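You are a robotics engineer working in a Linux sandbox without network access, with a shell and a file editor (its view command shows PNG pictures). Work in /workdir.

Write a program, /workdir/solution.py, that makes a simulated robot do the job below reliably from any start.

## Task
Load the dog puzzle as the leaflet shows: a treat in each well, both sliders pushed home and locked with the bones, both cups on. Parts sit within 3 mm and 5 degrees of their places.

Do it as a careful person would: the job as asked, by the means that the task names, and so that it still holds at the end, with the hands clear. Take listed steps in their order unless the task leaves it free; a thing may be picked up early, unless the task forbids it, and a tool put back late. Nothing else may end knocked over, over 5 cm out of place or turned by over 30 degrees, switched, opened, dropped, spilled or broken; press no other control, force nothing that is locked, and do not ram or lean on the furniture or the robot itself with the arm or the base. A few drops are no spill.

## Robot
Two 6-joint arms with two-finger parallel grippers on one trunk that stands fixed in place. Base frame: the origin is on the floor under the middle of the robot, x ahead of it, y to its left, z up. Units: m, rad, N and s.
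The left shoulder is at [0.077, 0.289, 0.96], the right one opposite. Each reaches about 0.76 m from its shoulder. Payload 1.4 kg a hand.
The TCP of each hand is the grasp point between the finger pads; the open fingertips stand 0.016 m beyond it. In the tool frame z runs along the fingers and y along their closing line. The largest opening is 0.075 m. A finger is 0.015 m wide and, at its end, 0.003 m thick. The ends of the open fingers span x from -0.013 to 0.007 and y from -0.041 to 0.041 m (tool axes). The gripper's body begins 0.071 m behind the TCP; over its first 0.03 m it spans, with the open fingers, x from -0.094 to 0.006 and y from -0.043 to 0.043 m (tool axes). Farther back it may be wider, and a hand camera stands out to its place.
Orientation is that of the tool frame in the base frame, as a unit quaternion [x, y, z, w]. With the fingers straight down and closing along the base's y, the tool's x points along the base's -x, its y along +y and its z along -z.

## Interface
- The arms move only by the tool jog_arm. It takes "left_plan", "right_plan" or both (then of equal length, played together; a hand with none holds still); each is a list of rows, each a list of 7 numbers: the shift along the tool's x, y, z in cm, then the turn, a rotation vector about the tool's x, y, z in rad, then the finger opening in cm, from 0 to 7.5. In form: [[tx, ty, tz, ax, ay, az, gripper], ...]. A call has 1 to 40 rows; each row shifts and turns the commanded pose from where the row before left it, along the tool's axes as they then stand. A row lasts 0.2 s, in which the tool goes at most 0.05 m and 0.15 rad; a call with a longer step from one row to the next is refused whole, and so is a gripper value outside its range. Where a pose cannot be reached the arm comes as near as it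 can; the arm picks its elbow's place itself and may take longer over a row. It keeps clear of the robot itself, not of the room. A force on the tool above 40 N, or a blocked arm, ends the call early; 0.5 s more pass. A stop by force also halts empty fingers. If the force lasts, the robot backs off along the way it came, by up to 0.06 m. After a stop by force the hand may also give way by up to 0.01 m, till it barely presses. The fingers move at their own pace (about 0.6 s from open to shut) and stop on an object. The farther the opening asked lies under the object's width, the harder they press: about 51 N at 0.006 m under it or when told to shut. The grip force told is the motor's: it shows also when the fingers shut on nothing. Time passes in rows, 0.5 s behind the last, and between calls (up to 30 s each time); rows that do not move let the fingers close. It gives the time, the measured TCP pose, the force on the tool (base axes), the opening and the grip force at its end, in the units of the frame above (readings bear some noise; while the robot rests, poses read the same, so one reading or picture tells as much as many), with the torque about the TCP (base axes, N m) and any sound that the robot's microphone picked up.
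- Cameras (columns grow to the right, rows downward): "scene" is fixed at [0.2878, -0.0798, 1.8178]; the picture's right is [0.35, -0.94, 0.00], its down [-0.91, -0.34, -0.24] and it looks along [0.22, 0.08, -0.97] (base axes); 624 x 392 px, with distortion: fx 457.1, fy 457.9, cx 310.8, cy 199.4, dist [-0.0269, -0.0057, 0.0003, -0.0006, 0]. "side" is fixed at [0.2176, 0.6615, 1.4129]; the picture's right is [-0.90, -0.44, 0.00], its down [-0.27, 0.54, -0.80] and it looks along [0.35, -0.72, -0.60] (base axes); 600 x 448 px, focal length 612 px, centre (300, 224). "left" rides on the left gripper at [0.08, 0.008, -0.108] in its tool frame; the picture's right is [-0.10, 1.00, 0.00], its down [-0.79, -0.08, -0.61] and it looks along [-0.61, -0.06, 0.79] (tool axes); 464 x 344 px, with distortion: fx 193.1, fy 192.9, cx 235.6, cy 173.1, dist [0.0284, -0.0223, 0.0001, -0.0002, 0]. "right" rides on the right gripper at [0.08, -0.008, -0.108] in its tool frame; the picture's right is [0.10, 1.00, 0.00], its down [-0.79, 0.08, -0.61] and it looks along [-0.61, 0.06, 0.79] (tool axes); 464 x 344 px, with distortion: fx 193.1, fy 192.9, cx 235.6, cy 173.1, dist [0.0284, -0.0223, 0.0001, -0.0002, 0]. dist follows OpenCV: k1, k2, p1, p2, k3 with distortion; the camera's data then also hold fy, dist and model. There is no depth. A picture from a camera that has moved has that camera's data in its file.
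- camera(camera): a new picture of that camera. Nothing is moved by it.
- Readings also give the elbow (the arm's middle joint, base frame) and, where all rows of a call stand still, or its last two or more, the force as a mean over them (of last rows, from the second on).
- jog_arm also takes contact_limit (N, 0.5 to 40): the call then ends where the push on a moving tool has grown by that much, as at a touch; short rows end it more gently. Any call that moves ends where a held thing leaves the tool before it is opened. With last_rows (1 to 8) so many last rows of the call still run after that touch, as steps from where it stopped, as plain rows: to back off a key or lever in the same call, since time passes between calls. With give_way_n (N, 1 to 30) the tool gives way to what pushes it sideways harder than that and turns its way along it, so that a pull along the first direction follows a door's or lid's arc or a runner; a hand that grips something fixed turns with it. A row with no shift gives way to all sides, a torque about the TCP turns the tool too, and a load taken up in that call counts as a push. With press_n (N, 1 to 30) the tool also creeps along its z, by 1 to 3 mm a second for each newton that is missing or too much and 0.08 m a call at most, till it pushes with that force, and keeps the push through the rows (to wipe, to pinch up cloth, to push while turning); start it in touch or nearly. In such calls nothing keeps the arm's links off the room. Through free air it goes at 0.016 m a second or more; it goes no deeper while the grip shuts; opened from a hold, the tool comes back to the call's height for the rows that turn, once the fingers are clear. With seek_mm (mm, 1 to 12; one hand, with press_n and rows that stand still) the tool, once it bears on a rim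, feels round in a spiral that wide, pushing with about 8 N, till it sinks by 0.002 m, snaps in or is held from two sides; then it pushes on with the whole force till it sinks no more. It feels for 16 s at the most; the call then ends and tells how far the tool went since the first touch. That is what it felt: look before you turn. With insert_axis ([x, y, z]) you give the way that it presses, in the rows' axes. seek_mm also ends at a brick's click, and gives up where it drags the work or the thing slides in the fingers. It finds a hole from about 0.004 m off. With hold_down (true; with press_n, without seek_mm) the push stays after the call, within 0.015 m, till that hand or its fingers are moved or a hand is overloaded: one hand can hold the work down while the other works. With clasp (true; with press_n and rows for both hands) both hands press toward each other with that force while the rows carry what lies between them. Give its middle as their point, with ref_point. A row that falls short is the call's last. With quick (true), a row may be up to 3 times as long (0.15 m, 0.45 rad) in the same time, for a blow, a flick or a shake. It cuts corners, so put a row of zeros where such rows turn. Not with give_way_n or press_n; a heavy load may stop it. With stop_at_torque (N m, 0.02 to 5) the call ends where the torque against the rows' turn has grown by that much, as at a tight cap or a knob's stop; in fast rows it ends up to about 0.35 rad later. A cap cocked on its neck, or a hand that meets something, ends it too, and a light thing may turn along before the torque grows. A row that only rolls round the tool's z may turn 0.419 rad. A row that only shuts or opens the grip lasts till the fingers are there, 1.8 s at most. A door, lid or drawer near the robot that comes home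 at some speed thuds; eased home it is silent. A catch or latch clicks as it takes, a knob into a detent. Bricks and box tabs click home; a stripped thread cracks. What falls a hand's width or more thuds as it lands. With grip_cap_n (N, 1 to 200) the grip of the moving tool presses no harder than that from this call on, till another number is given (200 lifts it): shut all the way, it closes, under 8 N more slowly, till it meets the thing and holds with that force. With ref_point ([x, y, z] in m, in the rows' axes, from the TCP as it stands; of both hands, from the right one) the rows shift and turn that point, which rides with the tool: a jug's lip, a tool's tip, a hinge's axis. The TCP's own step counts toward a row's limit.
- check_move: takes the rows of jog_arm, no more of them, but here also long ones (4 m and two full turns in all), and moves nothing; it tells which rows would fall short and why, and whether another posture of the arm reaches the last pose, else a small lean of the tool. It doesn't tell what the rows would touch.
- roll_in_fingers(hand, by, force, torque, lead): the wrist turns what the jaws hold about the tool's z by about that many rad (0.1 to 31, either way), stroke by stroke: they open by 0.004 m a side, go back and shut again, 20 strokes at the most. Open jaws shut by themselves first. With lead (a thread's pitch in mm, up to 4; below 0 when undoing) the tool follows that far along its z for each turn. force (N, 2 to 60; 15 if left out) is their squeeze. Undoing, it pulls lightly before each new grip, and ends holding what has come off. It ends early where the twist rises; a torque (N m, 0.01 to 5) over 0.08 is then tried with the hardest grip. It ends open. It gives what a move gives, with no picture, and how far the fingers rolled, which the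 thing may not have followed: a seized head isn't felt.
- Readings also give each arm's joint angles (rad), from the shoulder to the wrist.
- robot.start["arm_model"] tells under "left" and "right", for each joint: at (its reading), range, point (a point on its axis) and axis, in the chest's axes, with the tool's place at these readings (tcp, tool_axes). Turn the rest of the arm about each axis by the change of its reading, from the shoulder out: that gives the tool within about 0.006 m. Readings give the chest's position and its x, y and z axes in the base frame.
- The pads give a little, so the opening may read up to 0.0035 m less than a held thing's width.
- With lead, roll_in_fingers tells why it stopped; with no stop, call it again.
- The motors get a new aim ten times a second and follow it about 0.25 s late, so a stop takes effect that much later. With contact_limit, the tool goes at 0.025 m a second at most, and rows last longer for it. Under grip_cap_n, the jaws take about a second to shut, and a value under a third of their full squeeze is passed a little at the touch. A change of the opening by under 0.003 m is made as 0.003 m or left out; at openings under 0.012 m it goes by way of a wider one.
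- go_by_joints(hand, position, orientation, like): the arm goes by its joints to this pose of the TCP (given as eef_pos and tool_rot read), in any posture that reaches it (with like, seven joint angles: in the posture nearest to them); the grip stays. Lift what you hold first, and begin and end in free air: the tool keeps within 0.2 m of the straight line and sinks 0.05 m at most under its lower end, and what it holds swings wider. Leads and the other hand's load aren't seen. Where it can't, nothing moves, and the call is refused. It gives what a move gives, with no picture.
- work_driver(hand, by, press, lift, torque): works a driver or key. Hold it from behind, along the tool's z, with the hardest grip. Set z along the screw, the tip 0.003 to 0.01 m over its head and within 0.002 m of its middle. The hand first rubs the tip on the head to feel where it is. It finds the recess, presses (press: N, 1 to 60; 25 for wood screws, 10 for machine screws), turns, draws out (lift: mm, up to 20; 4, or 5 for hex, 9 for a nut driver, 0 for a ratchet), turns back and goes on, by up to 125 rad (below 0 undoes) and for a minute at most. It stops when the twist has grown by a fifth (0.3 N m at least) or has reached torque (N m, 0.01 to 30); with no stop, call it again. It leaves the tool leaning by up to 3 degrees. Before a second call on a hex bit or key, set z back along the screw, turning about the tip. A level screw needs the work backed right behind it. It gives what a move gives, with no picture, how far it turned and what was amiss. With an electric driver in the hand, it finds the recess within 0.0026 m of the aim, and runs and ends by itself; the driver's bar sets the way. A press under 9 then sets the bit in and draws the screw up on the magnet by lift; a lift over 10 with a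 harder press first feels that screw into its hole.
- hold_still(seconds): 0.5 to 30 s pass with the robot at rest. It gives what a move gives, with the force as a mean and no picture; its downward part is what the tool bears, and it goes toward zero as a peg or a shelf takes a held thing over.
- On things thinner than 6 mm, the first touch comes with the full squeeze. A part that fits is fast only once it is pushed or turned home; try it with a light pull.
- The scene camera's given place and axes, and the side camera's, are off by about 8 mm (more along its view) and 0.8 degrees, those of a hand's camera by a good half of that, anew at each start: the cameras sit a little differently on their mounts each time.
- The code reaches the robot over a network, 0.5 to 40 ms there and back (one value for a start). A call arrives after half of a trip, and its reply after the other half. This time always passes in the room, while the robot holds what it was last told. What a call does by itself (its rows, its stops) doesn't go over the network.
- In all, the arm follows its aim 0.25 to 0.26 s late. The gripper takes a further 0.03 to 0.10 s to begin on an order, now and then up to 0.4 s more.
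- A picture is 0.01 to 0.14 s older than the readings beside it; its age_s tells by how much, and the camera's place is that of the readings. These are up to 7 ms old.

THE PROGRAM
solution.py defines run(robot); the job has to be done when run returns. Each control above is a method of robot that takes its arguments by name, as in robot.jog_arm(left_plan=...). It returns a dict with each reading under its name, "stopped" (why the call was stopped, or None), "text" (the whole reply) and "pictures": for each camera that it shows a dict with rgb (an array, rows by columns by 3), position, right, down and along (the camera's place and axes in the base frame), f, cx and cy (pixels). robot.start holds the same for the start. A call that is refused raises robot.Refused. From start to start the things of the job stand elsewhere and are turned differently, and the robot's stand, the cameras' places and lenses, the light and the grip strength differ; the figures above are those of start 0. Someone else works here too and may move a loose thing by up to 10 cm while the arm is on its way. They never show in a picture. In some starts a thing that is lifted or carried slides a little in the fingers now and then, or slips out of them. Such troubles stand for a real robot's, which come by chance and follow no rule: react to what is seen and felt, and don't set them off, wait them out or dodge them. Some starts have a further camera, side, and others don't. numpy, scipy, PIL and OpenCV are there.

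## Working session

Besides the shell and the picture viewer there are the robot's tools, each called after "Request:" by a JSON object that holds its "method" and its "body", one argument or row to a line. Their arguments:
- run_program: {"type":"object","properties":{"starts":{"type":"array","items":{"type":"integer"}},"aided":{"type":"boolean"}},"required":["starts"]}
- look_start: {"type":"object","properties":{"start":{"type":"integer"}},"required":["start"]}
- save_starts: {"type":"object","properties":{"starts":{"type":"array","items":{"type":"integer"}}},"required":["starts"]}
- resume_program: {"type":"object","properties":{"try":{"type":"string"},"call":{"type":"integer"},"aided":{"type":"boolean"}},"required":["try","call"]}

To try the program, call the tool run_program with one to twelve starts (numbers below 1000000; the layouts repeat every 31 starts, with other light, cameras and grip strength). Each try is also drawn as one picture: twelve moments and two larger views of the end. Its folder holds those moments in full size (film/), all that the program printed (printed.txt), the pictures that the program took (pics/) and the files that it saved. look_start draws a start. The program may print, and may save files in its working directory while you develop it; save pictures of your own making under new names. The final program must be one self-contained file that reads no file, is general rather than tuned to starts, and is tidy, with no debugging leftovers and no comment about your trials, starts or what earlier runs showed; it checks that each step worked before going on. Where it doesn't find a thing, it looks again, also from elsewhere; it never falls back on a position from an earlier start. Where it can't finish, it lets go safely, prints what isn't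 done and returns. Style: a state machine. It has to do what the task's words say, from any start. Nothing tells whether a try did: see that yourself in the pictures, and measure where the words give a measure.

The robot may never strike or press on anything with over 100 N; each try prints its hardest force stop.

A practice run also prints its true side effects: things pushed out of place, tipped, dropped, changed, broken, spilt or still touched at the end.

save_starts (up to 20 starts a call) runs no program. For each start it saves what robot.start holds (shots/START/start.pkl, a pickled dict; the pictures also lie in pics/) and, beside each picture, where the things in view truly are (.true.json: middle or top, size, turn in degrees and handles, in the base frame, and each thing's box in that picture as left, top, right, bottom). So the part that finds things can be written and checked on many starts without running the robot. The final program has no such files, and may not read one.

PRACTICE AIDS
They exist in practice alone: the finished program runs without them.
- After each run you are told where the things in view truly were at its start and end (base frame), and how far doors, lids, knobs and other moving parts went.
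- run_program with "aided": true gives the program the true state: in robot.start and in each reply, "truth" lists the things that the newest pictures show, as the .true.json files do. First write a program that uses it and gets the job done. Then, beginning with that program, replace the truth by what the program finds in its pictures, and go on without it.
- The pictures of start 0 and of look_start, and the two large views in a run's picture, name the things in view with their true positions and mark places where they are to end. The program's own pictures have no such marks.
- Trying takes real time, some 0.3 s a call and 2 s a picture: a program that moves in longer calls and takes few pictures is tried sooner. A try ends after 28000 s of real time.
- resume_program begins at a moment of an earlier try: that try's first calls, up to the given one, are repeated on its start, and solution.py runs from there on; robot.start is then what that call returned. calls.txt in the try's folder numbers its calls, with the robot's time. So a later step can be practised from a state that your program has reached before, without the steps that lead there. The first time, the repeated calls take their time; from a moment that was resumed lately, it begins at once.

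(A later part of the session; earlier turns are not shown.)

```bash
cd /workdir; cat src/80_job.py
```

```text
# ---------------------------------------------------------------- the job

LOOSE_FIT = [5 * DEG] * 3 + [20 * MM] * 3
SCENE_ERROR = [0.9 * DEG] * 3 + [9 * MM, 9 * MM, 14 * MM]
PARKED = np.array([0.55, 0.0, 1.9, 1.1, 0.0, 0.0])
EMPTY = 8 * MM                  # fingers nearer than this hold nothing
MOST_VISITS = 16                # of one state, with no slot done in between


class State(Enum):
    SURVEY = auto()
    CALIBRATE = auto()
    CHOOSE = auto()
    SEARCH = auto()
    APPROACH = auto()
    GRASP = auto()
    LIFT = auto()
    CARRY = auto()
    SET_DOWN = auto()
    INSERT = auto()
    RELEASE = auto()
    INSPECT = auto()
    PUSH = auto()
    CENTRE = auto()
    REVIEW = auto()
    RECOVER = auto()
    FINISH = auto()
    DONE = auto()


class Job:
    """The state machine. Each state has a method of its name, which gives the next state."""

    def __init__(self, robot):
        self.robot = robot
        self.belief = Belief()
        self.world = World(self.belief)
        self.arms = [Arm(robot, side, self.belief) for side in ("left", "right")]
        self.arm = None             # the arm that is out over the table
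        self.scene_camera = None
        self.calibrated = self.reviewed = self.giving_up = False
        self.searched = False       # whether the last search found nothing
        self.board_seen = False     # in the last picture by a hand
        self.plan = None
        self.held = None            # the pose of the held part in the tool's frame
        self.taken = None           # the same, as it was when the part was taken or had last slid
        self.slot = None            # the slot that is being worked on
        self.target = None          # where the held part goes: on the board if to a slot, else in the base frame
        self.clues = []             # parts that went missing, where they were last
        self.visits = Counter()

    def run(self, state=State.SURVEY):
        while state is not State.DONE:
            self.visits[state] += 1
            if self.visits[state] > MOST_VISITS:
                state = State.FINISH
            try:
                state = getattr(self, state.name.lower())()
            except (Trouble, self.robot.Refused) as trouble:
                print(f"{state.name.lower()} ended early: {trouble}")
                state = State.RECOVER

    # ------------------------------------------------------------ moving

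    def hanging(self):
        """Points of the hand and of what it holds, in the tool's frame."""
        return OPEN_HAND if self.held is None else np.vstack([OPEN_HAND, carry(self.held, self.plan.thing.kind.corners)])

    def over(self, goal, extra=0.0):
        """The pose above a goal at which the hand and its load clear everything."""
        return hoisted(self.arm, goal, self.hanging(), self.world.ceiling() + extra)

    def rise(self):
        arm = self.arm
        if carry(arm.pose(), self.hanging())[:, 2].min() < self.world.ceiling():
            arm.move(self.over(arm.pose(), 3 * MM))
        if not arm.aim_known:
            arm.go_by_joints(arm.joints)

    def travel(self, goal, opening=None):
        self.rise()
        if opening is not None:
            self.arm.opening = opening
        self.arm.follow(high_road(self.arm, goal, self.hanging(), self.world.ceiling()))
        if self.arm.joints[2] < STRETCHED:
            self.arm.rest()

    def park(self):
        if self.arm is not None:
            self.travel(self.arm.pose(joints=PARKED * (-self.arm.mirror, 1, 1, 1, 1, 1)))
        self.arm = None

    def use(self, arm):
        if arm is not self.arm:
            self.park()
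        self.arm = arm

    def steer(self, aim, tolerance):
        """Bring the tool to the pose that aim(picture) gives, with a new picture after each move."""
        for _ in range(3):
            goal = aim(self.look())
            if self.arm.is_at(goal, 1.2 * tolerance):
                return
            self.arm.settle(goal, tolerance)

    def begin_stroke(self, starts, ends, costs, press=0.0):
        """Set the shut fingertips at the start of the handiest of some strokes over the board.

        Gives that stroke's end, or None if the board was not where it should be.
        """
        board = self.belief.board()
        costs = [costs + 2 * (arm is not self.arm)
                 + sum(stance_costs(self.world, arm, board @ tools, SHUT_HAND, self.slot) for tools in (starts, ends))
                 for arm in self.arms]
        if np.min(costs) > 3 * BLOCKED_COST:
            raise Trouble(f"no room for the fingers at the {self.slot.name}")
        index, *which = np.unravel_index(np.argmin(costs), np.shape(costs))
        start, end = starts[tuple(which)], ends[tuple(which)]
        self.use(self.arms[index])
        self.travel(self.over(board @ start), WIDE_OPEN)
        self.look()
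        if not self.board_seen or apart(board, self.belief.board())[0] > 4 * MM:
            return None
        board = self.belief.board()
        self.arm.grip(0, 10)
        self.arm.move(board @ raised(start, 6 * MM))
        self.arm.move(board @ raised(start, -press), pace=0.004, free=False)
        return board @ end

    # ------------------------------------------------------------ looking

    def look(self):
        """A picture by the working hand. Where it shows the board, it puts the belief right."""
        arm, belief = self.arm, self.belief
        picture = arm.look()
        others = self.world.blockers(picture)
        if self.held is not None:
            others += bodies(self.plan.thing.kind, inv(arm.lens()) @ self.held)

        def predict(state):
            return inv(arm.pose(state) @ arm.lens(state)) @ belief.board(state)

        seen = predict(belief.mean)
        fit = Fit(seen)
        if picture.shows(carry(seen, BOARD_EDGES[:, :3]), others).sum() > 150:
            fit = fit_board(picture, seen, (6, 4, 3, 2, 2), LOOSE_FIT, others)
            if fit.share < 0.7:
                wide = (18, 14, 10, 7, 5, 3, 2, 2)
                fit = max(fit, fit_board(picture, seen, wide, LOOSE_FIT, others),
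                          search_board(picture, belief.board()[:2, 3], (0.3, 0.3), wide, LOOSE_FIT, others),
                          key=lambda fit: fit.agree)
        self.board_seen = fit.agree > 90 and fit.share > 0.55
        if self.board_seen:
            noise = inv(fit.information + np.eye(6)) + np.diag(np.square([0.04 * DEG] * 3 + [0.1 * MM] * 3))
            if not belief.update(predict, fit, noise, 40):
                belief.put_board(picture.camera @ fit.seen)
                belief.loosen(arm.index[WANDER], 0.004)
                belief.update(predict, fit, noise)
        picture.camera, picture.board = arm.pose() @ arm.lens(), belief.board()
        return picture

    def look_at(self, place, distance, slant, earlier=()):
        """A picture of a place from above, or None where no hand gets there."""
        holding = self.held is not None
        found = viewpoint(self.world, [self.arm] if holding else self.arms, self.arm, place, distance, slant, earlier)
        if found is None:
            return None
        self.use(found[0])
        self.travel(found[1], None if holding else WIDE_OPEN)
        return self.look()

    def check_hold(self, picture):
        """See that the part is still in the fingers, and fit it anew, for it may have slid."""
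        if self.arm.read("opening") < EMPTY:
            raise Trouble("the fingers are empty")
        lens, kind = self.arm.lens(), self.plan.thing.kind
        anchor, spins = inv(lens) @ shift(PAD), bool(kind.period)

        def fit_from(slip, *sigma):
            guess = anchor @ from_twist(slip) @ shift(-PAD) @ self.taken
            return fit_part(picture, kind, guess, (5, 3, 2, 2), np.repeat([DEG, MM], 3) * sigma, anchor)

        fit = fit_from(np.zeros(6), 0.3, 0.7, 0.3 + 3 * spins, 0.7, 0.5, 0.5)
        if fit.merit < SURE:
            steps = [step for step in np.diag([0, 0.2, 0.2 * spins, 4 * MM, 0, 4 * MM]) if step.any()]
            slid = best_fit(fit_from(slip, 1, 4, 0.5 + 6 * spins, 2, 0.7, 1.5)
                            for slip in [np.zeros(6)] + [sign * step for sign in (1, -1, 2, -2) for step in steps])
            if slid.merit > fit.merit + 0.15 + 0.5 * apart(fit.seen, slid.seen)[1]:
                fit, self.taken = slid, lens @ slid.seen
        if fit.merit > LIKELY:
            self.held = between(self.taken, lens @ fit.seen, 0.4 if kind.part is TREAT else 1)

    # ------------------------------------------------------------ what is next

    def open_slots(self):
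        """The slots that the leaflet's present step still lacks."""
        todo = [slot for slot in self.world.slots if not slot.done]
        return [slot for slot in todo if slot.kind is todo[0].kind]

    def berths(self, kind, aside=False):
        """Where a part may go next. Going by way of the table costs more each time."""
        world = self.world
        goals = [] if aside else righting_berths(world, kind) if kind in FALLEN else slot_berths(world, self.open_slots())
        return goals + spot_berths(world, self.arms, kind, goals, RELAY_COST * (1 + self.visits[State.SET_DOWN]))

    # ------------------------------------------------------------ the states

    def survey(self):
        """With the hands out of the way, find the board, the tray and the parts in the scene camera's picture."""
        for arm in self.arms:
            if not self.calibrated or arm is self.arm:
                self.arm = arm
                self.park()
        world, picture = self.world, Picture(self.robot.camera(camera="scene")["pictures"]["scene"])
        if self.scene_camera is not None:
            picture.camera = self.scene_camera
        level = [0.2 * DEG, 0.2 * DEG, 5 * DEG, 20 * MM, 20 * MM, 0.2 * MM if self.scene_camera is not None else 10 * MM]
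        fit = search_board(picture, REGION_MIDDLE, REGION_HALF, (6, 4, 3, 2), level)
        if fit.agree < 150:
            return State.SURVEY
        board = picture.camera @ fit.seen
        distance, angle = apart(board, self.belief.board())
        if not self.calibrated:
            self.belief.put_board(board)
            return State.CALIBRATE
        if self.scene_camera is None:
            board = self.belief.board()
            fit = fit_board(picture, fit.seen, (3, 2, 2), SCENE_ERROR, anchor=np.eye(4), prior=inv(picture.told) @ board)
            picture.camera = self.scene_camera = board @ inv(fit.seen)
        elif distance > 4 * MM or angle > 2 * DEG:
            self.belief.put_board(board)
        world.map_table(picture)
        world.take_stock(picture)
        return State.CHOOSE

    def calibrate(self):
        """Each hand looks at the board from several sides, which shows how its readings are off."""
        stances = [(0, 15, 0, 0.15), (70, 5, 8, 0.11), (0, 30, -10, 0.10), (-70, 5, -8, 0.11), (0, 0, 10, 0.09)]
        for arm in reversed(self.arms):
            self.use(arm)
            for roll, tilt, sway, height in stances:
                middle = self.belief.board()[:3, 3]
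                facing = about(2, arm.bearing(middle))
                matrix = facing @ about(1, -tilt * DEG) @ about(0, sway * DEG) @ about(2, roll * DEG) @ DOWNWARD
                views = [pose(matrix, middle + height * UP - 0.03 * matrix[:, 0] - back * facing[:, 0])
                         for back in np.arange(0, 0.5, 0.02)]
                view = next((view for view in views if arm.reaches(view, 0.2) and view[0, 3] < 0.55), None)
                if view is None:
                    continue
                self.travel(view, WIDE_OPEN)
                fingers = fit_fingers(self.look(), inv(arm.lens()), arm.read("opening"))
                if fingers.share > 0.6:
                    self.belief.update(lambda state: inv(arm.lens(state)), fingers,
                                       np.diag(np.square([1, 1, 1, 1.5 * MM, 0.5 * MM, 1.5 * MM])), 40)
        self.calibrated = True
        return State.SURVEY

    def choose(self):
        """Take the next step of the leaflet, with the handiest part, arm and grasp."""
        world, slots = self.world, self.open_slots()
        if not slots:
            return State.FINISH if self.reviewed else State.REVIEW
        if self.giving_up:
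            return State.FINISH
        things = [thing for thing in world.loose if thing.kind.part is slots[0].kind
                  and (thing.score >= CONFIRMED or all(gap_between(snag, thing.pose) > 0.025 for snag in world.snags))]
        for slot, thing in product(slots, things):
            part = inv(self.belief.board()) @ thing.pose
            if slot.part is None and thing.kind is slot.kind and gap_between(part, slot.entry) < 0.01 and slot.seats(part):
                slot.part = part
                world.loose.remove(thing)
        self.slot = next((slot for slot in slots if slot.part is not None), None)
        if self.slot is not None:
            return State.INSPECT
        if not things:
            return State.SEARCH if self.arm is None else State.SURVEY
        things = [thing for thing in things if thing.kind in FALLEN][:1] or things
        berths = self.berths(things[0].kind)
        self.plan = best_plan(world, self.arms, things, berths)
        if self.plan.cost > BLOCKED_COST:
            self.plan = make_way(world, self.arms, self.plan, berths)
        return State.APPROACH if self.plan.cost < 4 * BLOCKED_COST else State.SEARCH

    def search(self):
        """Look for a missing part with the hands' cameras, from where it was last outwards."""
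        world, part = self.world, self.open_slots()[0].kind
        lost = [thing.pose[:2, 3] for thing in self.clues[::-1] if thing.kind.part is part]
        clues = lost + [REGION_MIDDLE if world.tray is None else world.tray[:2, 3]]
        grid = list(product(np.arange(0.28, 0.75, 0.13), np.arange(-0.39, 0.45, 0.13)))

        def seen():
            return sum(thing.kind.part is part and thing.merit > 0 for thing in world.loose)

        known = seen()
        for place in sorted(clues + grid, key=lambda place: norm(np.subtract(clues, place), axis=1).min()):
            place = np.r_[place, TABLE_Z]
            picture = None if map_value(world.clutter, place) > 0.06 else self.look_at(place, 0.14, 0)
            if picture is None:
                continue
            for on_board in (False, True):
                world.scan(picture, place[:2], 0.09, on_board)
            may_lie = self.searched or any(norm(place[:2] - clue) < 0.2 for clue in lost)
            for patch in sorted(product((-0.06, 0, 0.06), repeat=2), key=norm):
                if may_lie and seen() <= known:
                    world.scan_fallen(picture, part, place[:2] + patch)
            if seen() > known:
                self.clues, self.searched = [], False
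                return State.CHOOSE
        first, self.searched = not self.searched, True
        return State.SURVEY if first else State.FINISH

    def approach(self):
        """Go over the part and see that it is where and how it was, and what stands round it."""
        world, plan = self.world, self.plan
        self.use(plan.arm)
        expected = Thing(plan.thing.kind, plan.thing.pose)
        hover = self.over(expected.pose @ plan.grasp, 10 * MM)
        world.snags.append(hover)
        self.travel(hover, WIDE_OPEN)
        picture = self.look()
        same = [thing for thing in world.scan(picture, expected.pose[:2, 3], 0.08)
                if thing.kind is expected.kind and gap_between(thing.pose, expected.pose) < 0.03]
        if same:
            world.snags.pop()
        else:
            self.clues.append(expected)
            world.loose = [thing for thing in world.loose if thing is not plan.thing]
        if expected.kind in FALLEN or all(thing.merit < 0.4 for thing in same):
            world.scan_fallen(picture, expected.kind.part, expected.pose[:2, 3])
        if not same or any(thing not in world.loose for thing in same):
            return State.SURVEY
        self.plan = best_plan(world, self.arms, same, self.berths(expected.kind, plan.aside), 5)
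        self.plan.aside = plan.aside
        distance, angle = apart(hover, self.over(self.plan.thing.pose @ self.plan.grasp, 10 * MM))
        if self.plan.cost > 4 * BLOCKED_COST:
            return State.CHOOSE
        return State.GRASP if self.plan.arm is self.arm and distance < 0.025 and angle < 25 * DEG else State.APPROACH

    def grasp(self):
        arm, plan, thing = self.arm, self.plan, self.plan.thing
        hold, goal = HOLDS[thing.kind], thing.pose @ plan.grasp

        def aim(picture):
            there = self.world.track(picture, thing, freedom=JUST_SEEN)
            if not there or gap_between(goal, thing.pose @ plan.grasp) > 12 * MM:
                raise Trouble(f"the {thing.kind.name} is not between the fingers")
            return thing.pose @ plan.grasp

        self.world.snags.append(goal)
        arm.grip(plan.width + hold.loose)
        arm.lower(self.over(goal), goal)
        self.steer(aim, 1.5 * MM)
        arm.grip(0, hold.force)
        if not EMPTY < arm.read("opening") < plan.width + hold.spare:
            arm.grip(plan.width + hold.loose)
            raise Trouble(f"the fingers did not close on the {thing.kind.name}")
        self.world.snags.pop()
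        self.world.loose.remove(thing)
        self.held = inv(arm.pose()) @ thing.pose
        self.held = self.taken = shift(0, -carry(self.held, carry(plan.grasp, PAD))[1], 0) @ self.held
        return State.LIFT

    def lift(self):
        self.rise()
        self.check_hold(self.look())
        return State.CARRY

    def carry(self):
        """Bring the part over its slot, or over a free spot if it has to be taken anew."""
        world, arm, kind = self.world, self.arm, self.plan.thing.kind
        points, options = hand_points(self.plan.width + HOLDS[kind].release), []
        for berth in self.berths(kind, self.plan.aside):
            frames = berth.frames()
            costs = berth.costs + berth_costs(world, arm, berth, frames @ inv(self.held), points)
            options.append((costs.min(), berth.slot, frames[costs.argmin()]))
        cost, self.slot, frame = min(options, key=lambda option: option[0])
        if not np.isfinite(cost):
            self.slot, frame = None, world.standing(kind, self.plan.thing.pose)
        board, held = self.belief.board(), self.held
        self.travel(self.over(frame @ inv(held)))
        picture = self.look()
        self.check_hold(picture)
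        if apart(held, self.held)[1] > 6 * DEG:
            return State.CARRY
        if self.slot is None:
            self.target = frame
            picture.blockers += bodies(kind, inv(arm.lens()) @ self.held)
            crowded = any(gap_between(frame, thing.pose) < kind.radius + thing.kind.radius
                          for thing in world.scan(picture, frame[:2, 3], 0.06))
            return State.CARRY if crowded or apart(board, self.belief.board())[0] > 10 * MM else State.SET_DOWN
        self.target = inv(board) @ frame
        if not self.board_seen:
            self.look_at(board[:3, 3], 0.14, 0)
            return State.CARRY
        return State.CARRY if apart(frame, self.belief.board() @ self.target)[0] > 6 * MM else State.INSERT

    def set_down(self):
        goal = self.target @ inv(self.held)
        self.arm.lower(raised(goal, 8 * MM))
        self.arm.move(raised(goal, -3 * MM), pace=0.004, free=False)
        return State.RELEASE

    def insert(self):
        """Lower the part into its slot, and see that it went in."""
        arm, slot, tries = self.arm, self.slot, self.visits[State.INSERT] - 1

        def tool(part):
            return self.belief.board() @ part @ inv(self.held)

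        def aim(picture):
            self.check_hold(picture)
            if not self.board_seen or norm(arm.miss(tool(steps[0]))) > 15 * MM:
                raise Trouble(f"the slot is not under the {slot.kind.name}")
            return tool(steps[0])

        steps = [self.target]
        if slot.kind is not TREAT:
            closing = unit((self.target @ inv(self.held))[:3, 1] * (1, 1, 0))
            directions = [closing, -closing, np.cross(UP, closing), np.cross(closing, UP)]
            if slot.kind is SLIDER:
                directions = [unit(np.array([-0.45 * np.sign(slot.home[0, 3]), side, 0])) for side in (1, -1)]
            lean = 0 if slot.kind is BONE and not tries else LEAN
            ways = [way_in(slot, self.target, direction, lean) for direction in directions]
            costs = stance_costs(self.world, arm, tool(np.array(ways)[:, 2]), hand_points(arm.read("opening")))
            order = np.argsort(costs + 3 * (np.arange(len(ways)) > 1))
            steps = ways[order[tries % max(1, (costs < costs.min() + 10).sum())]]
        arm.lower(tool(steps[0]))
        self.steer(aim, (1.0 if slot.kind is TREAT else 1.3) * MM)
        if slot.kind is TREAT:
            return State.RELEASE
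        for step in steps[1:]:
            arm.move(tool(step), pace=0.003, free=False)
        self.check_hold(self.look())
        if slot.misfit(inv(self.belief.board()) @ arm.pose() @ self.held, self.target[2, 3]) < 1.5:
            return State.RELEASE
        self.plan.aside = tries % 3 == 2
        return State.LIFT

    def release(self):
        arm, thing = self.arm, self.plan.thing
        arm.grip(max(arm.read("opening"), self.plan.width) + HOLDS[thing.kind].release)
        thing.pose, self.held = arm.pose() @ self.held, None
        if self.slot is None:
            if thing.kind in FALLEN and tilt_of(thing.pose) > 30 * DEG:
                thing.kind, thing.pose = thing.kind.becomes, thing.pose @ thing.kind.own @ inv(thing.kind.becomes.own)
            thing.pose = self.world.standing(thing.kind, thing.pose)
            self.world.loose.append(thing)
        else:
            self.slot.part = self.slot.entry
        self.rise()
        return State.CHOOSE

    def inspect(self):
        """See how the part lies in its slot; where in doubt, from other sides too."""
        slot, sightings, eyes = self.slot, [], []
        while len(eyes) < 3:
            place = carry(self.belief.board() @ slot.part, 0.6 * slot.kind.height * UP)
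            picture = self.look_at(place, 0.07, 0 if slot.kind is TREAT else 30 * DEG, eyes)
            if picture is None:
                break
            eyes.append(picture.camera[:3, 3])
            merit, part = self.world.find_in_slot(picture, slot)
            if self.board_seen and merit > LIKELY:
                sightings.append((merit + 0.3 * slot.seats(part), part))
                if slot.seats(part) or len(sightings) > 1:
                    break
        if not sightings:
            self.clues.append(Thing(slot.kind, self.belief.board() @ slot.part))
            slot.part = None
            return State.SEARCH
        slot.part = max(sightings, key=lambda sighting: sighting[0])[1]
        if not slot.seats(slot.part):
            self.world.loose.append(Thing(slot.kind, self.belief.board() @ slot.part))
            slot.part = None
        elif slot.at_home(slot.part, self.visits[State.CENTRE]) or self.visits[State.CENTRE] > 10:
            slot.done = True
            self.visits.clear()
        else:
            return State.PUSH if slot.kind is SLIDER else State.CENTRE
        return State.CHOOSE

    def push(self):
        """Slide the slider home with the fingertips behind its knob, a little harder at each try."""
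        slot, tools = self.slot, HOLDS[SLIDER].grasps
        way = unit((slot.home - slot.entry)[:3, 3])
        points = SHUT_HAND @ np.swapaxes(tools[..., :3, :3], -1, -2) + tools[..., None, :3, 3]
        ahead = np.where(points[..., 2] < SLIDER.height + 2 * MM, points @ way, 0).max(-1)
        touching = pose(about(2, 0 * ahead), -(ahead[..., None] + KNOB_RADIUS) * way) @ tools
        start = flat(slot.part[0, 3], *slot.home[1:3, 3]) @ shift(-8 * MM * way)
        end = slot.home @ shift(min(1 + 4 * self.visits[State.PUSH], 16) * MM * way)
        goal = self.begin_stroke(start @ touching, end @ touching, (ahead / (8 * MM)) ** 2)
        if goal is not None:
            self.arm.move(goal, pace=0.006, free=False)
            self.arm.move(shift(-12 * MM * self.belief.board()[:3, :3] @ way) @ goal, free=False)
            self.rise()
            slot.part = slot.home
        return State.INSPECT

    def centre(self):
        """Draw a treat to the middle of its well with the fingertips on the rear of its top, where it does not tip."""
        slot = self.slot
        way = (slot.home - slot.part)[:3, 3] * (1, 1, 0)
        start = fingertips_at(slot.part[:3, 3] - 3 * MM * unit(way) + TREAT.height * UP)
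        if self.begin_stroke(start, shift(way) @ start, 0, 4.5 * MM) is not None:
            trailing = min(0.8 + 0.5 * self.visits[State.CENTRE], 3.5) * MM
            self.arm.drag(self.belief.board()[:3, :3] @ (way + trailing * unit(way)))
            self.rise()
        return State.INSPECT

    def review(self):
        """Have the parts that a passing hand could have moved inspected once more."""
        self.reviewed = True
        for slot in self.world.slots:
            slot.done = slot.kind in (TREAT, SLIDER)
        return State.CHOOSE

    def recover(self):
        if self.arm is None:
            return State.SURVEY
        if self.held is not None and self.arm.read("opening") > EMPTY:
            return State.LIFT
        if self.held is None:
            self.rise()
            return State.SURVEY
        self.clues.append(Thing(self.plan.thing.kind, self.arm.pose() @ self.held))
        self.held = None
        return State.SEARCH if self.plan.thing.kind.part is self.open_slots()[0].kind else State.RECOVER

    def finish(self):
        """Put down what is still held, take the hand away and tell how things stand."""
        first, self.giving_up = not self.giving_up, True
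        if self.held is not None and first:
            self.plan.aside = True
            self.visits.clear()
            return State.LIFT
        with suppress(Trouble, self.robot.Refused):
            if self.held is not None:
                self.target = self.world.standing(self.plan.thing.kind, self.arm.pose() @ self.held)
                self.slot = None
                self.set_down()
                self.release()
            self.park()
        missing = [slot.name for slot in self.world.slots if not (slot.done and slot.at_home(slot.part))]
        print("Not done: " + ", ".join(missing) if missing else "The puzzle is loaded.")
        return State.DONE


def run(robot):
    Job(robot).run()
```

```bash
cd /workdir; cat src/50_arm.py; cat dev/devtail.py
```

```text
# ---------------------------------------------------------------- the arms
# The joints, in order: turn, shoulder, elbow, wrist pitch, wrist sway, roll.

SHOULDER_OUT, UPPER_ARM, FOREARM, FOREARM_BEND, WRIST_LINK = 0.020, 0.2640, 0.2522, 0.2401, 0.0740
WRIST_TO_TCP = np.array([0.0440, 0.0, 0.1663])
JOINT_LOW = np.array([-1.8, -1.535, 0.35, -1.535, -1.535, -2.059])
JOINT_HIGH = np.array([1.8, 2.059, 3.05, 1.535, 1.535, 2.059])
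STRETCHED = 1.0     # with its elbow straighter than this, an arm is moved slowly and given time to come to rest
STRAIGHT = 0.55     # and with it straighter than this, friction reads as a great force

# How a real arm differs from its readings: what to expect of each term, and how sure that is.
OFFSET, WANDER, SAG, PLAY, STAND, MOUNT = range(6)
ERROR_MEAN = np.array([[0] * 6, [0] * 6, [0, 23, 44, 14, 17, 0], [2.9, 1.2, 0.8, 0.8, 1.5, 1.3], [0] * 6, [0] * 6]) / 1e3
ERROR_SIGMA = np.array([[25, 30, 30, 50, 30, 30], [1.5, 1.5, 2, 2.5, 2.5, 2.5], [0, 12, 20, 15, 15, 0], [0.8] * 6,
                        [15, 15, 3, 8, 8, 8], [8, 8, 8, 4, 4, 4]]) / 1e3


def forward(joints):
    turn, shoulder, elbow, pitch, sway, roll = np.moveaxis(joints, -1, 0)
    links = [(UPPER_ARM, shoulder), (FOREARM, shoulder + elbow - FOREARM_BEND), (WRIST_LINK, shoulder + elbow + pitch)]
    out = SHOULDER_OUT + sum(length * np.sin(angle) for length, angle in links)
    up = sum(length * np.cos(angle) for length, angle in links)
    matrix = about(2, turn) @ about(1, shoulder + elbow + pitch) @ about(0, sway) @ about(2, roll)
    return pose(matrix, np.stack([out * np.cos(turn), out * np.sin(turn), up], -1) + matrix @ WRIST_TO_TCP)


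def inverse(frame):
    """The joints for a tool pose; beyond its reach the arm is stretched out."""
    x, y, z = np.moveaxis(frame[..., :3, 3] - frame[..., :3, :3] @ WRIST_TO_TCP, -1, 0)
    turn = np.arctan2(y, x)
    m = about(2, -turn) @ frame[..., :3, :3]
    hand = np.arctan2(m[..., 0, 2], m[..., 2, 2]) % (2 * np.pi)
    out, up = np.hypot(x, y) - SHOULDER_OUT - WRIST_LINK * np.sin(hand), z - WRIST_LINK * np.cos(hand)
    bend = np.arccos(np.clip((out ** 2 + up ** 2 - UPPER_ARM ** 2 - FOREARM ** 2) / (2 * UPPER_ARM * FOREARM), -1, 1))
    shoulder = np.arctan2(out, up) - np.arctan2(FOREARM * np.sin(bend), UPPER_ARM + FOREARM * np.cos(bend))
    elbow = bend + FOREARM_BEND
    return np.stack([turn, shoulder, elbow, hand - shoulder - elbow, np.arcsin(np.clip(-m[..., 1, 2], -1, 1)),
                     np.arctan2(m[..., 1, 0], m[..., 1, 1])], -1)


def joint_room(joints):
    return np.minimum(joints - JOINT_LOW, JOINT_HIGH - joints).min(-1)


def joint_loads(joints):
    """The arm's own weight on each joint, up to a factor."""
    _, shoulder, elbow, pitch, sway, roll = np.moveaxis(joints, -1, 0)
    hand = shoulder + elbow + pitch
    lever = about(0, sway) @ about(2, roll) @ np.array([0.022, 0, 0.1]) + (0, 0, WRIST_LINK)
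    upper, fore = UPPER_ARM * np.sin(shoulder), FOREARM * np.sin(shoulder + elbow - FOREARM_BEND)
    last = lever[..., 0] * np.cos(hand) + lever[..., 2] * np.sin(hand)
    return np.stack([0 * hand, 2.5 * upper + 1.5 * fore + 0.5 * last, 1.5 * fore + 0.5 * last, 5 * last,
                     -5 * lever[..., 1] * np.cos(hand), 0 * hand], -1)


class Belief:
    """A Kalman filter for what no reading tells: the errors of both arms, and the board's place."""

    def __init__(self):
        self.mean = np.r_[ERROR_MEAN.ravel(), ERROR_MEAN.ravel(), 0, 0, 0]
        self.cov = np.diag(np.r_[ERROR_SIGMA.ravel(), ERROR_SIGMA.ravel(), 1, 1, 1] ** 2)
        self.of_arm = dict(zip(("left", "right"), np.arange(72).reshape(2, 6, 6)))
        self.of_board = np.arange(72, 75)

    def board(self, state=None):
        x, y, yaw = (self.mean if state is None else state)[self.of_board]
        return flat(x, y, TABLE_Z + BOARD_HEIGHT, yaw)

    def fade(self, index, kept, sigma):
        """Keep only a share of what is known about some terms."""
        self.mean[index] *= kept
        self.cov[index] *= kept
        self.cov[:, index] *= kept
        self.loosen(index, np.sqrt(1 - kept ** 2) * np.asarray(sigma))

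    def loosen(self, index, sigma):
        self.cov[index, index] += np.square(sigma)

    def put_board(self, frame):
        self.fade(self.of_board, 0, (0.012, 0.012, 2 * DEG))
        self.mean[self.of_board] = *frame[:2, 3], yaw_of(frame)

    def update(self, predict, fit, noise, gate=np.inf):
        """Take in a fitted pose unless it is too surprising; predict(state) gives the pose to expect."""
        def miss(state):
            return to_twist(inv(fit.anchor) @ fit.seen @ inv(predict(state)) @ fit.anchor)

        state = self.mean
        for _ in range(2):
            now = miss(state)
            slope = np.stack([now - miss(state + step) for step in 1e-6 * np.eye(len(state))], 1) / 1e-6
            spread = slope @ self.cov @ slope.T + noise
            news = now + slope @ (state - self.mean)
            gain = self.cov @ slope.T @ inv(spread)
            state = self.mean + gain @ news
        if news @ inv(spread) @ news > gate:
            return False
        self.mean, self.cov = state, self.cov - gain @ spread @ gain.T
        return True


class Trouble(Exception):
    """A move ended early."""


class Lag:
    """How far a joint rests short of its aim: a droop, and a friction against the way it came. Learnt on the way."""

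    def __init__(self):
        self.terms = np.r_[np.zeros(6), 2.5, 7, 5, 5.5, 4, 4.5] / 1e3
        self.cov = np.diag(np.square(np.r_[1.5, 4, 4, 3, 2, 2, 1.2, 3, 3, 2, 2, 2] / 1e3))

    def of(self, heading):
        return self.terms[:6] + heading * self.terms[6:]

    def learn(self, joints, heading, lag):
        steps = inv(forward(joints)) @ forward(joints + 1e-5 * np.eye(6))
        to_joints = inv(np.stack([to_twist(step) for step in steps], 1) / 1e-5)
        noise = to_joints @ np.diag(np.square([0.002] * 3 + [0.6 * MM] * 3)) @ to_joints.T
        noise += np.diag(np.where(heading == 0, 1, 0.002) ** 2)
        slope = np.c_[np.eye(6), np.diag(heading)]
        self.cov += np.diag(np.r_[np.full(6, 0.0004), np.full(6, 0.0001)] ** 2)
        news, spread = lag - self.of(heading), slope @ self.cov @ slope.T + noise
        gain = self.cov @ slope.T @ inv(spread) / max(1, news @ inv(spread) @ news / 10)
        self.terms += gain @ news
        self.cov -= gain @ slope @ self.cov


def eased(corners, pace):
    """Joints at even steps along a list of joints; the last steps grow ever shorter."""
    frames = forward(corners)
    lengths = [distance + 0.3 * angle + 1e-9 for distance, angle in map(apart, frames[:-1], frames[1:])]
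    turns = np.abs(np.diff(corners, axis=0))
    straightening = turns[:, 2] * ramp(-corners[1:, 2], -STRETCHED - 0.35, -STRETCHED) * pace / 0.04
    along = np.r_[0, np.cumsum(np.max([lengths, 0.25 * turns.max(1), straightening], 0))]
    stops, step = [along[-1]], 0.8 * MM
    while stops[0] > 0:
        stops.insert(0, max(stops[0] - min(step, pace), 0))
        step *= 1.8
    return np.stack([np.interp(stops, along, column) for column in corners.T], 1)


class Arm:
    """One arm. Its methods take and give true poses of the tool, as well as the belief knows them."""

    def __init__(self, robot, side, belief):
        self.robot, self.side, self.belief, self.index = robot, side, belief, belief.of_arm[side]
        self.mirror = -1 if side == "left" else 1
        points = robot.start["arm_model"][side]["point"]
        self.base = shift(np.add(robot.start["chest position"], (*points[0][:2], points[1][2])))
        self.reply = robot.start
        self.joints = self.joints_read()
        self.aim, self.aim_known = self.joints, False
        self.slack = np.zeros(6)                # where each joint lies in its play, from -1 to 1
        self.lag = Lag()
        self.top_pace = 0.04                    # the longest row
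        self.opening = WIDE_OPEN
        self.mount = inv(self.base @ forward(self.joints)) @ Picture(robot.start["pictures"][side]).told

    def read(self, name):
        return self.reply[f"{self.side}_{name}"]

    def joints_read(self):
        turn, shoulder, _, elbow, pitch, sway, roll = self.read("joint angles")
        return np.array([self.mirror * turn, shoulder, elbow, pitch, self.mirror * (sway - np.pi / 2), self.mirror * roll])

    def errors(self, state=None):
        return (self.belief.mean if state is None else state)[self.index]

    def pose(self, state=None, joints=None):
        errors, joints = self.errors(state), self.joints if joints is None else joints
        true = joints + errors[OFFSET] + errors[WANDER] + errors[SAG] * joint_loads(joints) + errors[PLAY] * self.slack
        return self.base @ from_twist(errors[STAND]) @ forward(true)

    def lens(self, state=None):
        """The hand's camera in the tool's frame."""
        return self.mount @ from_twist(self.errors(state)[MOUNT])

    def joints_for(self, frames):
        errors = self.errors()
        true = inverse(inv(self.base @ from_twist(errors[STAND])) @ frames)
        joints = unloaded = true - errors[OFFSET] - errors[WANDER] - errors[PLAY] * self.slack
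        for _ in range(3):
            joints = unloaded - errors[SAG] * joint_loads(joints)
        return joints

    def bearing(self, place):
        x, y, _ = place - self.base[:3, 3]
        return np.arctan2(y, x)

    def reaches(self, frames, room=0.05):
        return joint_room(self.joints_for(frames)) > room

    def take(self, reply):
        self.reply, before = reply, self.joints
        self.joints = self.joints_read()
        step = self.joints - before
        self.belief.fade(self.index[WANDER], np.exp(-norm(step) / 0.3 - 0.05), ERROR_SIGMA[WANDER])
        self.slack = np.clip(self.slack - step / ERROR_MEAN[PLAY], -1, 1)

    def jog(self, rows, **options):
        """Play rows of (turn, shift) with the present opening. Tells why they ended early, if they did."""
        plan = [[*map(float, np.r_[100 * row[3:], row[:3]]), round(100 * self.opening, 2)] for row in rows]
        self.take(self.robot.jog_arm(**{f"{self.side}_plan": plan}, **options))
        early = self.reply["stopped"] or next((key for key in self.reply if "out of reach" in key), None)
        if early:
            self.aim, self.aim_known = self.joints + self.lag.of(0), False
        return early

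    def play(self, aims, pace):
        """Lead the motors through a list of aims for the joints."""
        frames = forward(eased(np.array([self.aim, *aims]), min(pace, self.top_pace)))
        rows = [to_twist(step) for step in inv(frames[:-1]) @ frames[1:]]
        self.aim = aims[-1]
        for first in range(0, len(rows), 40):
            early = self.jog(rows[first:first + 40])
            if early:
                self.top_pace = max(self.top_pace * (0.6 if "blocked" in early else 1), 0.012)
                raise Trouble(early)

    def follow(self, path, pace=0.04, free=True):
        """Move through a list of joints, leading each joint by its lag and its play."""
        aims, last, lead, heading = [], self.joints, self.aim - self.joints, np.zeros(6)
        for joints in path:
            moves = np.abs(joints - last) > 0.0008
            heading, last = np.where(moves, np.sign(joints - last), heading), np.where(moves, joints, last)
            backlash = np.abs(self.errors()[PLAY]) * (heading + self.slack)
            lead = np.where(moves, self.lag.of(heading) + backlash, lead)
            aims.append(np.clip(last + lead, JOINT_LOW + 0.003, JOINT_HIGH - 0.003))
        self.play(aims, pace)
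        if len(path) > 2:
            self.slack = np.where(heading != 0, -heading, self.slack)
        if free and self.aim_known:
            self.lag.learn(self.joints, heading, self.aim - self.joints)

    def line(self, start, end):
        distance, angle = apart(start, end)
        count = int(max(distance / 0.012, angle / 0.1)) + 1
        return [self.joints_for(between(start, end, (k + 1) / count)) for k in range(count)]

    def move(self, *goals, pace=0.015, free=True):
        """Go through poses in straight lines."""
        corners = [self.pose(), *goals]
        self.follow([joints for ends in zip(corners, corners[1:]) for joints in self.line(*ends)], pace, free)

    def miss(self, goal):
        """What the fingertips lack to be at a goal."""
        return carry(goal, PAD) - carry(self.pose(), PAD)

    def is_at(self, goal, tolerance):
        return norm(self.miss(goal) * (1, 1, 0.6)) < tolerance and apart(goal, self.pose())[1] < 1.2 * DEG

    def lower(self, *goals):
        """Come down through free air. The arm is so soft that what it lands on shows only in how high it stays."""
        if not self.reaches(goals[-1], 0.02):
            raise Trouble("the place is out of reach")
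        self.move(*goals)
        if self.miss(goals[-1])[2] < -6 * MM:
            raise Trouble("something is under the hand")

    def settle(self, goal, tolerance):
        """Get to a pose close by. Friction spoils short moves, so each try comes down on it afresh."""
        aim = goal
        for _ in range(4):
            self.lower(raised(aim, 10 * MM), aim)
            if self.is_at(goal, tolerance):
                break
            aim = shift(np.clip(0.5 * self.miss(goal), -1 * MM, 1 * MM)) @ aim

    def drag(self, way):
        """Swing the fingertips a short level way by the wrist, which has little friction, while the arm keeps pressing."""
        start, wrist = carry(self.pose(), PAD), np.eye(6)[3:5]
        for _ in range(8):
            tips = carry(self.pose(), PAD)
            lack = (start + way - tips)[:2]
            if lack @ unit(way[:2]) < 0.4 * MM:
                break
            slope = np.stack([carry(self.pose(joints=self.joints + 1e-4 * step), PAD) - tips for step in wrist], 1) / 1e-4
            self.play([self.aim + 0.8 * np.linalg.solve(slope[:2], lack) @ wrist], 0.002)

    def go_by_joints(self, joints):
        """Go through free air to a pose that is given whole, after which the aim is known again."""
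        goal = self.base @ forward(joints)
        turn, shoulder, elbow, pitch, sway, roll = map(float, joints)
        self.take(self.robot.go_by_joints(
            hand=self.side, position=goal[:3, 3].tolist(), orientation=Rotation.from_matrix(goal[:3, :3]).as_quat().tolist(),
            like=[self.mirror * turn, shoulder, 0.0, elbow, pitch, np.pi / 2 + self.mirror * sway, self.mirror * roll]))
        self.aim, self.aim_known = joints, not self.reply["stopped"]

    def rest(self):
        self.take(self.robot.hold_still(seconds=1.0))

    def grip(self, opening, force=None):
        self.opening = float(np.clip(opening, 0, WIDE_OPEN))
        for _ in range(5):
            before = self.read("opening")
            self.jog([np.zeros(6)], **({"grip_cap_n": force} if force else {}))
            if min(abs(self.read("opening") - other) for other in (before, self.opening)) < 0.6 * MM:
                break

    def look(self):
        picture = Picture(self.robot.camera(camera=self.side)["pictures"][self.side])
        picture.camera = self.pose() @ self.lens()
        picture.blockers = [planes_of(piece) @ self.lens() for piece in hand_pieces(self.read("opening"))]
        return picture


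# ======== DEV ONLY
import pickle as _pk, time as _time, traceback as _tb, builtins as _bi, io as _io
np.set_printoptions(linewidth=200, suppress=True, precision=1)
_LOG = dict(calls=[], fits=[], states=[], text=[])
_ECHO = False
def print(*a):
    s = ' '.join(str(x) for x in a); _LOG['text'].append(s)
    if _ECHO: _bi.print(s)
class _Rec:
    def __init__(s, r): s.r = r; s.start = r.start; s.Refused = r.Refused; s.npic = 0; s.clock = 0
    def __getattr__(s, name):
        f = getattr(s.r, name)
        def g(**k):
            o = f(**k); d = dict(o); d.pop('text', None) if 'press_n' not in k and not o.get('stopped') else None
            s.clock = o.get('clock', s.clock)
            if d.get('pictures'):
                s.npic += 1
                d['pictures'] = {n: {**p, 'rgb': cv2.imencode('.webp', np.asarray(p['rgb']), [cv2.IMWRITE_WEBP_QUALITY, 101])[1] if _KEEP else None} for n, p in d['pictures'].items()}
            _LOG['calls'].append((name, k, d))
            if o.get('stopped'): print('  !! stopped', o['stopped'])
            return o
        return g
_KEEP = False
def _snap(job):
    r = job.robot; job.robot = None
    for a in job.arms: a.robot = None; a.reply = {k: v for k, v in a.reply.items() if k not in ('pictures', 'truth', 'text')}
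    f = _io.BytesIO(); P = _pk.Pickler(f); G = {id(globals()[n]): n for n in ('TREAT','SLIDER','BONE','CUP','Job','Arm','Belief','World','Thing','Slot','Plan')}
    try: return _flatten(job, {})
    finally:
        job.robot = r
        for a in job.arms: a.robot = r
def _flatten(o, memo):
    if isinstance(o, Kind): return ('K', FALLEN.index(o) if o in FALLEN else o.name)
    if isinstance(o, (Job, Arm, Belief, World, Thing, Slot, Plan, Lag)):
        if id(o) in memo: return ('R', id(o))
        memo[id(o)] = 1
        return ('O', type(o).__name__, id(o), {k: _flatten(v, memo) for k, v in vars(o).items()})
    if isinstance(o, list): return ('L', [_flatten(v, memo) for v in o])
    if isinstance(o, Counter): return ('C', {k.name: v for k, v in o.items()}, 'C')
    if isinstance(o, np.ndarray): return ('V', o.astype(np.float16) if o.size > 10000 else o.astype(np.float32) if o.size > 5000 else o.copy())
    return ('V', o)
def _restore(t, memo):
    if t[0] == 'K': return FALLEN[t[1]] if isinstance(t[1], int) else next(k for k in KINDS if k.name == t[1])
    if t[0] == 'R': return memo[t[1]]
    if t[0] == 'C': return Counter({State[k]: v for k, v in t[1].items()})
    if t[0] == 'L': return [_restore(v, memo) for v in t[1]]
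    if t[0] == 'V': return t[1].astype(float) if isinstance(t[1], np.ndarray) and t[1].dtype.kind == 'f' else t[1]
    o = memo[t[2]] = object.__new__(globals()[t[1]])
    for k, v in t[3].items(): setattr(o, k, _restore(v, memo))
    return o
def _wrap_state(name):
    f = getattr(Job, name)
    def g(s):
        import zlib
        _LOG['states'].append((len(_LOG['calls']), name, zlib.compress(_pk.dumps(_snap(s)), 1)))
        print(f'[{len(_LOG["states"])-1}] call {len(_LOG["calls"])} t={s.robot.clock:.0f} {name.upper()}')
        o = f(s)
        if name in ('choose', 'approach') and s.plan is not None and o in (State.APPROACH, State.GRASP):
            p = s.plan; T = p.thing.pose @ p.grasp
            print(f'    plan {p.cost:.1f} {p.arm.side} {p.thing.kind.name} {p.thing.pose[:3,3]*1000} tilt {np.degrees(np.arcsin(-T[2,0])):.0f} yaw {np.degrees(yaw_of(T))%360-180:.0f} w {p.width*1000:.0f}', 'ASIDE' if p.aside else '')
        if name == 'carry' and o is not State.CARRY: print('    to', s.slot.name if s.slot else s.target[:3, 3] * 1000)
        if name == 'survey' and o is State.CHOOSE:
            print('    board', s.belief.board()[:2, 3] * 1000, round(yaw_of(s.belief.board()) / DEG, 1), 'tray', None if s.world.tray is None else s.world.tray[:2, 3] * 1000, ' '.join(f'{t.kind.name[0]}({t.pose[0,3]*1000:.0f},{t.pose[1,3]*1000:.0f}){t.score:.2f}' for t in s.world.loose))
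        return o
    setattr(Job, name, g)
for _s in State:
    if _s is not State.DONE: _wrap_state(_s.name.lower())
def _wrap_fit(name):
    f = globals()[name]
    def g(picture, *a, **k):
        o = f(picture, *a, **k); kind = a[0].name if isinstance(a[0], Kind) else name[4:]
        _LOG['fits'].append((len(_LOG['calls']) - 1, kind, a[1] if isinstance(a[0], Kind) else a[0], o.seen.astype(np.float32), o.agree, o.share, picture.camera, o.merit))
        return o
    globals()[name] = g
for _n in ('fit_board', 'fit_part', 'fit_fingers'): _wrap_fit(_n)
_look = Job.look
def _look2(s):
    _LOG['out'] = -yaw_of(s.belief.board())
    A = s.arm; before = (A.pose() @ A.lens(), s.belief.board()); n = len(_LOG['fits']); p = _look(s)
    F = [f for f in _LOG['fits'][n:] if f[1] == 'board']; f = max(F, key=lambda f: f[4]) if F else None
    if s.board_seen:
        d = to_twist(inv(inv(before[1]) @ before[0]) @ inv(s.belief.board()) @ p.camera)
        print(f'    pic {len(_LOG["calls"])-1} board {f[4]} {f[5]:.2f} jump {norm(d[:3])/DEG:.2f}deg {norm(d[3:])/MM:.1f}mm' + (f' BOARD MOVED {apart(before[1], s.belief.board())[0]/MM:.0f}' if apart(before[1], s.belief.board())[0] > .003 else ''))
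    else: print(f'    pic {len(_LOG["calls"])-1} no board' + (f' ({f[4]} {f[5]:.2f})' if f else ''))
    return p
Job.look = _look2
_UN = np.repeat([DEG, MM], 3)
_ch = Job.check_hold
def _ch2(s, p):
    b = s.held; n = len(_LOG['fits']); _ch(s, p); F = _LOG['fits'][n:]; f = max(F, key=lambda f: f[7])
    t = f'    held {f[4]} m{f[7]:.2f} n{len(F)} {to_twist(shift(-PAD) @ s.held @ inv(b) @ shift(PAD)) / _UN}'
    if s.slot is not None and s.target is not None:
        o = to_twist(inv(s.target) @ inv(s.belief.board()) @ s.arm.pose() @ s.held) / _UN
        if norm(o[3:]) < 30: t += f' off {o}'
    print(t)
Job.check_hold = _ch2
_tr = World.track
def _tr2(s, p, t, *a, **k):
    b = t.pose; n = len(_LOG['fits']); o = _tr(s, p, t, *a, **k); F = _LOG['fits'][n:]
    if F: f = max(F, key=lambda f: f[7]); print(f'    track {t.kind.name} {b[:2,3]*1000} {"ok" if o else "NO"} {f[4]} m{f[7]:.2f} n{len(F)} {(t.pose-b)[:3,3]*1000} tilt {tilt_of(t.pose)/DEG:.1f}')
    return o
World.track = _tr2
_fs = World.find_in_slot
def _fs2(s, p, slot):
    m, part = _fs(s, p, slot); e = inv(s.belief.board() @ slot.home) @ p.camera
    print(f'    inslot {slot.name} m{m:.2f} {to_twist(inv(slot.home) @ part) / _UN} seats {slot.seats(part)} slant {np.degrees(np.arccos(unit(e[:3,3])[2])):.0f}'); return m, part
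World.find_in_slot = _fs2
_grip = Arm.grip
def _grip2(s, *a, **k):
    _grip(s, *a, **k); print(f'    grip {s.opening*1000:.1f} -> {s.read("opening")*1000:.1f} F {s.read("gripper_force")}')
Arm.grip = _grip2
_follow = Arm.follow
def _follow2(s, path, *a, **k):
    goal = s.pose(joints=path[-1]); _follow(s, path, *a, **k); d = s.pose()
    print(f'    move {s.side[0]} to {goal[:3,3]*1000} err {(d-goal)[:3,3]*1000} {apart(d,goal)[1]/DEG:.2f}deg F {s.read("force")} op {s.read("opening")*1000:.1f}')
Arm.follow = _follow2
def _verdict(r):
    T = r.camera(camera='scene').get('truth')
    if not T: return
    b = next(t for t in T if 'board' in t['name']); B = flat(*b['centre'][:2], .774, b['yaw'] * DEG); out = []; bad = 0
    seen = {}
    for n, k, o in _LOG['calls']:
        TT = o.get('truth') or []; bb = next((t for t in TT if 'board' in t['name']), None)
        for t in TT:
            if bb and 'treat' in t['name']:
                loc = carry(inv(flat(*bb['centre'][:2], .774, bb['yaw'] * DEG)), t['centre'])
                for sl in board_slots()[:4]:
                    d = norm((loc - sl.home[:3, 3])[:2]) / MM
                    if d < 12: seen[sl.name] = f't{d:.0f}' + ('!' if d > 3 or 5 < t['tilt'] < 175 else '')
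    out += list(seen.values()); bad += len(seen) < 4 or '!' in ''.join(out)
    for sl in board_slots():
        C = [(norm((carry(inv(B), t['centre']) - sl.home[:3, 3])[:2]) / MM, t) for t in T if sl.kind.name in t['name']]
        if sl.kind is TREAT or sl.kind.name in _SKIP: continue
        d, t = min(C, key=lambda c: c[0]) if C else (999, None)
        if t is None: out.append(sl.kind.name[0] + '?'); bad += 1; continue
        dz = t['foot_top_z'][0] / MM - 774 - sl.home[2, 3] / MM; yaw = wrap(t['yaw'] * DEG - yaw_of(B), np.pi) / DEG if sl.kind.period else 0
        ok = d < 2.5 and abs(dz) < 1.6 and t['tilt'] < 3 and abs(yaw) < 4.1; bad += not ok
        out.append(f'{sl.kind.name[0]}{d:.0f}/{yaw:.0f}' + ('' if ok else f'!z{dz:.0f}t{t["tilt"]}'))
    print('END truth', 'OK' if not bad else 'BAD', ' '.join(out))
_DROP = {}
_carry = Job.carry
def _carry2(s):
    kind = s.plan.thing.kind; todo = _DROP.get(kind.name)
    if not todo or s.visits[State.SET_DOWN] or s.plan.aside or sum(sl.done for sl in s.world.slots) in _DROP.setdefault('at', []): return _carry(s)
    angle = todo.pop(0) * DEG; _DROP['at'].append(sum(sl.done for sl in s.world.slots)); arm = s.arm; opts = []
    axis = unit(inv(s.held)[:3, 1] * (1, 1, 0))
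    for spot in free_spots(s.world, CUP, 3):
        for h in np.arange(0.025, 0.13, 0.01):
            for sign in (1, -1):
                T = raised(spot, h) @ pose(about(2, YAWS)) @ pose(rot(sign * angle * axis)) @ shift(0, 0, -kind.height / 2) @ inv(s.held)
                c = stance_costs(s.world, arm, T, OPEN_HAND) + 300 * h; opts.append((c.min(), h, T[c.argmin()]))
    c, h, T = min(opts, key=lambda o: o[0]); print(f'    DROP {kind.name} cost {c:.0f} h {h:.3f}')
    if c > 100: return _carry(s)
    s.travel(s.over(T)); arm.move(T); arm.grip(WIDE_OPEN); arm.move(s.over(T, 0.01)); arm.grip(0); raise Trouble('dropped on purpose')
Job.carry = _carry2
_sf = World.scan_fallen
def _sf2(s, *a):
    b = list(s.loose); _sf(s, *a)
    for t in s.loose:
        if t not in b: print(f'    FALLEN {FALLEN.index(t.kind)} {t.pose[:3,3]*1000} yaw {yaw_of(t.pose)/DEG:.0f} m{t.merit:.2f}')
World.scan_fallen = _sf2
_OFF = 0
_slots = board_slots
_rp = release_pose
def release_pose(slot):
    if not _OFF or slot.kind is not TREAT: return _rp(slot)
    a = (len(slot.name) * 2.1 + _LOG['start']['left_eef_pos'][0] * 1000) % 6.283
    if 'channel' in slot.name and 'left' in slot.name: a = _LOG.get('out', 0)
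    return shift(_OFF * MM * np.cos(a), _OFF * MM * np.sin(a), 0) @ _rp(slot)
_RESUME = None
_SKIP = ()
def run(robot):
    t0 = _time.process_time(); r = _Rec(robot)
    _LOG['start'] = {**robot.start, 'pictures': {n: {**p, 'rgb': np.asarray(p['rgb'])[::8, ::8].copy()} for n, p in robot.start.get('pictures', {}).items()}}
    try:
        if _RESUME:
            import zlib, base64
            job = _restore(_pk.loads(zlib.decompress(base64.b64decode(_RESUME[1]))), {}); job.robot = r
            for a in job.arms: a.robot = r
            job.run(State[_RESUME[0].upper()])
        else:
            job = Job(r)
            job.world.slots = [sl for sl in job.world.slots if sl.kind.name not in _SKIP]
            job.reviewed = 'cup' in _SKIP; job.run()
        for a in job.arms: print(a.side, (a.errors() * 1000).round(1).tolist(), a.lag.terms * 1000)
    except Exception:
        print(_tb.format_exc())
    finally:
        try: _verdict(r)
        except Exception: print(_tb.format_exc())
        print(f'END cpu {_time.process_time()-t0:.0f}s clock {r.clock} calls {len(_LOG["calls"])} pics {r.npic}')
        if not _ECHO:
            open('log.txt', 'w').write('\n'.join(_LOG['text'])); _pk.dump(_LOG, open('log.pkl', 'wb'))
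            _bi.print('\n'.join(t for t in _LOG['text'] if t.startswith(('END', 'Not', 'The', 'Trace')) or 'early' in t)[-500:])
```

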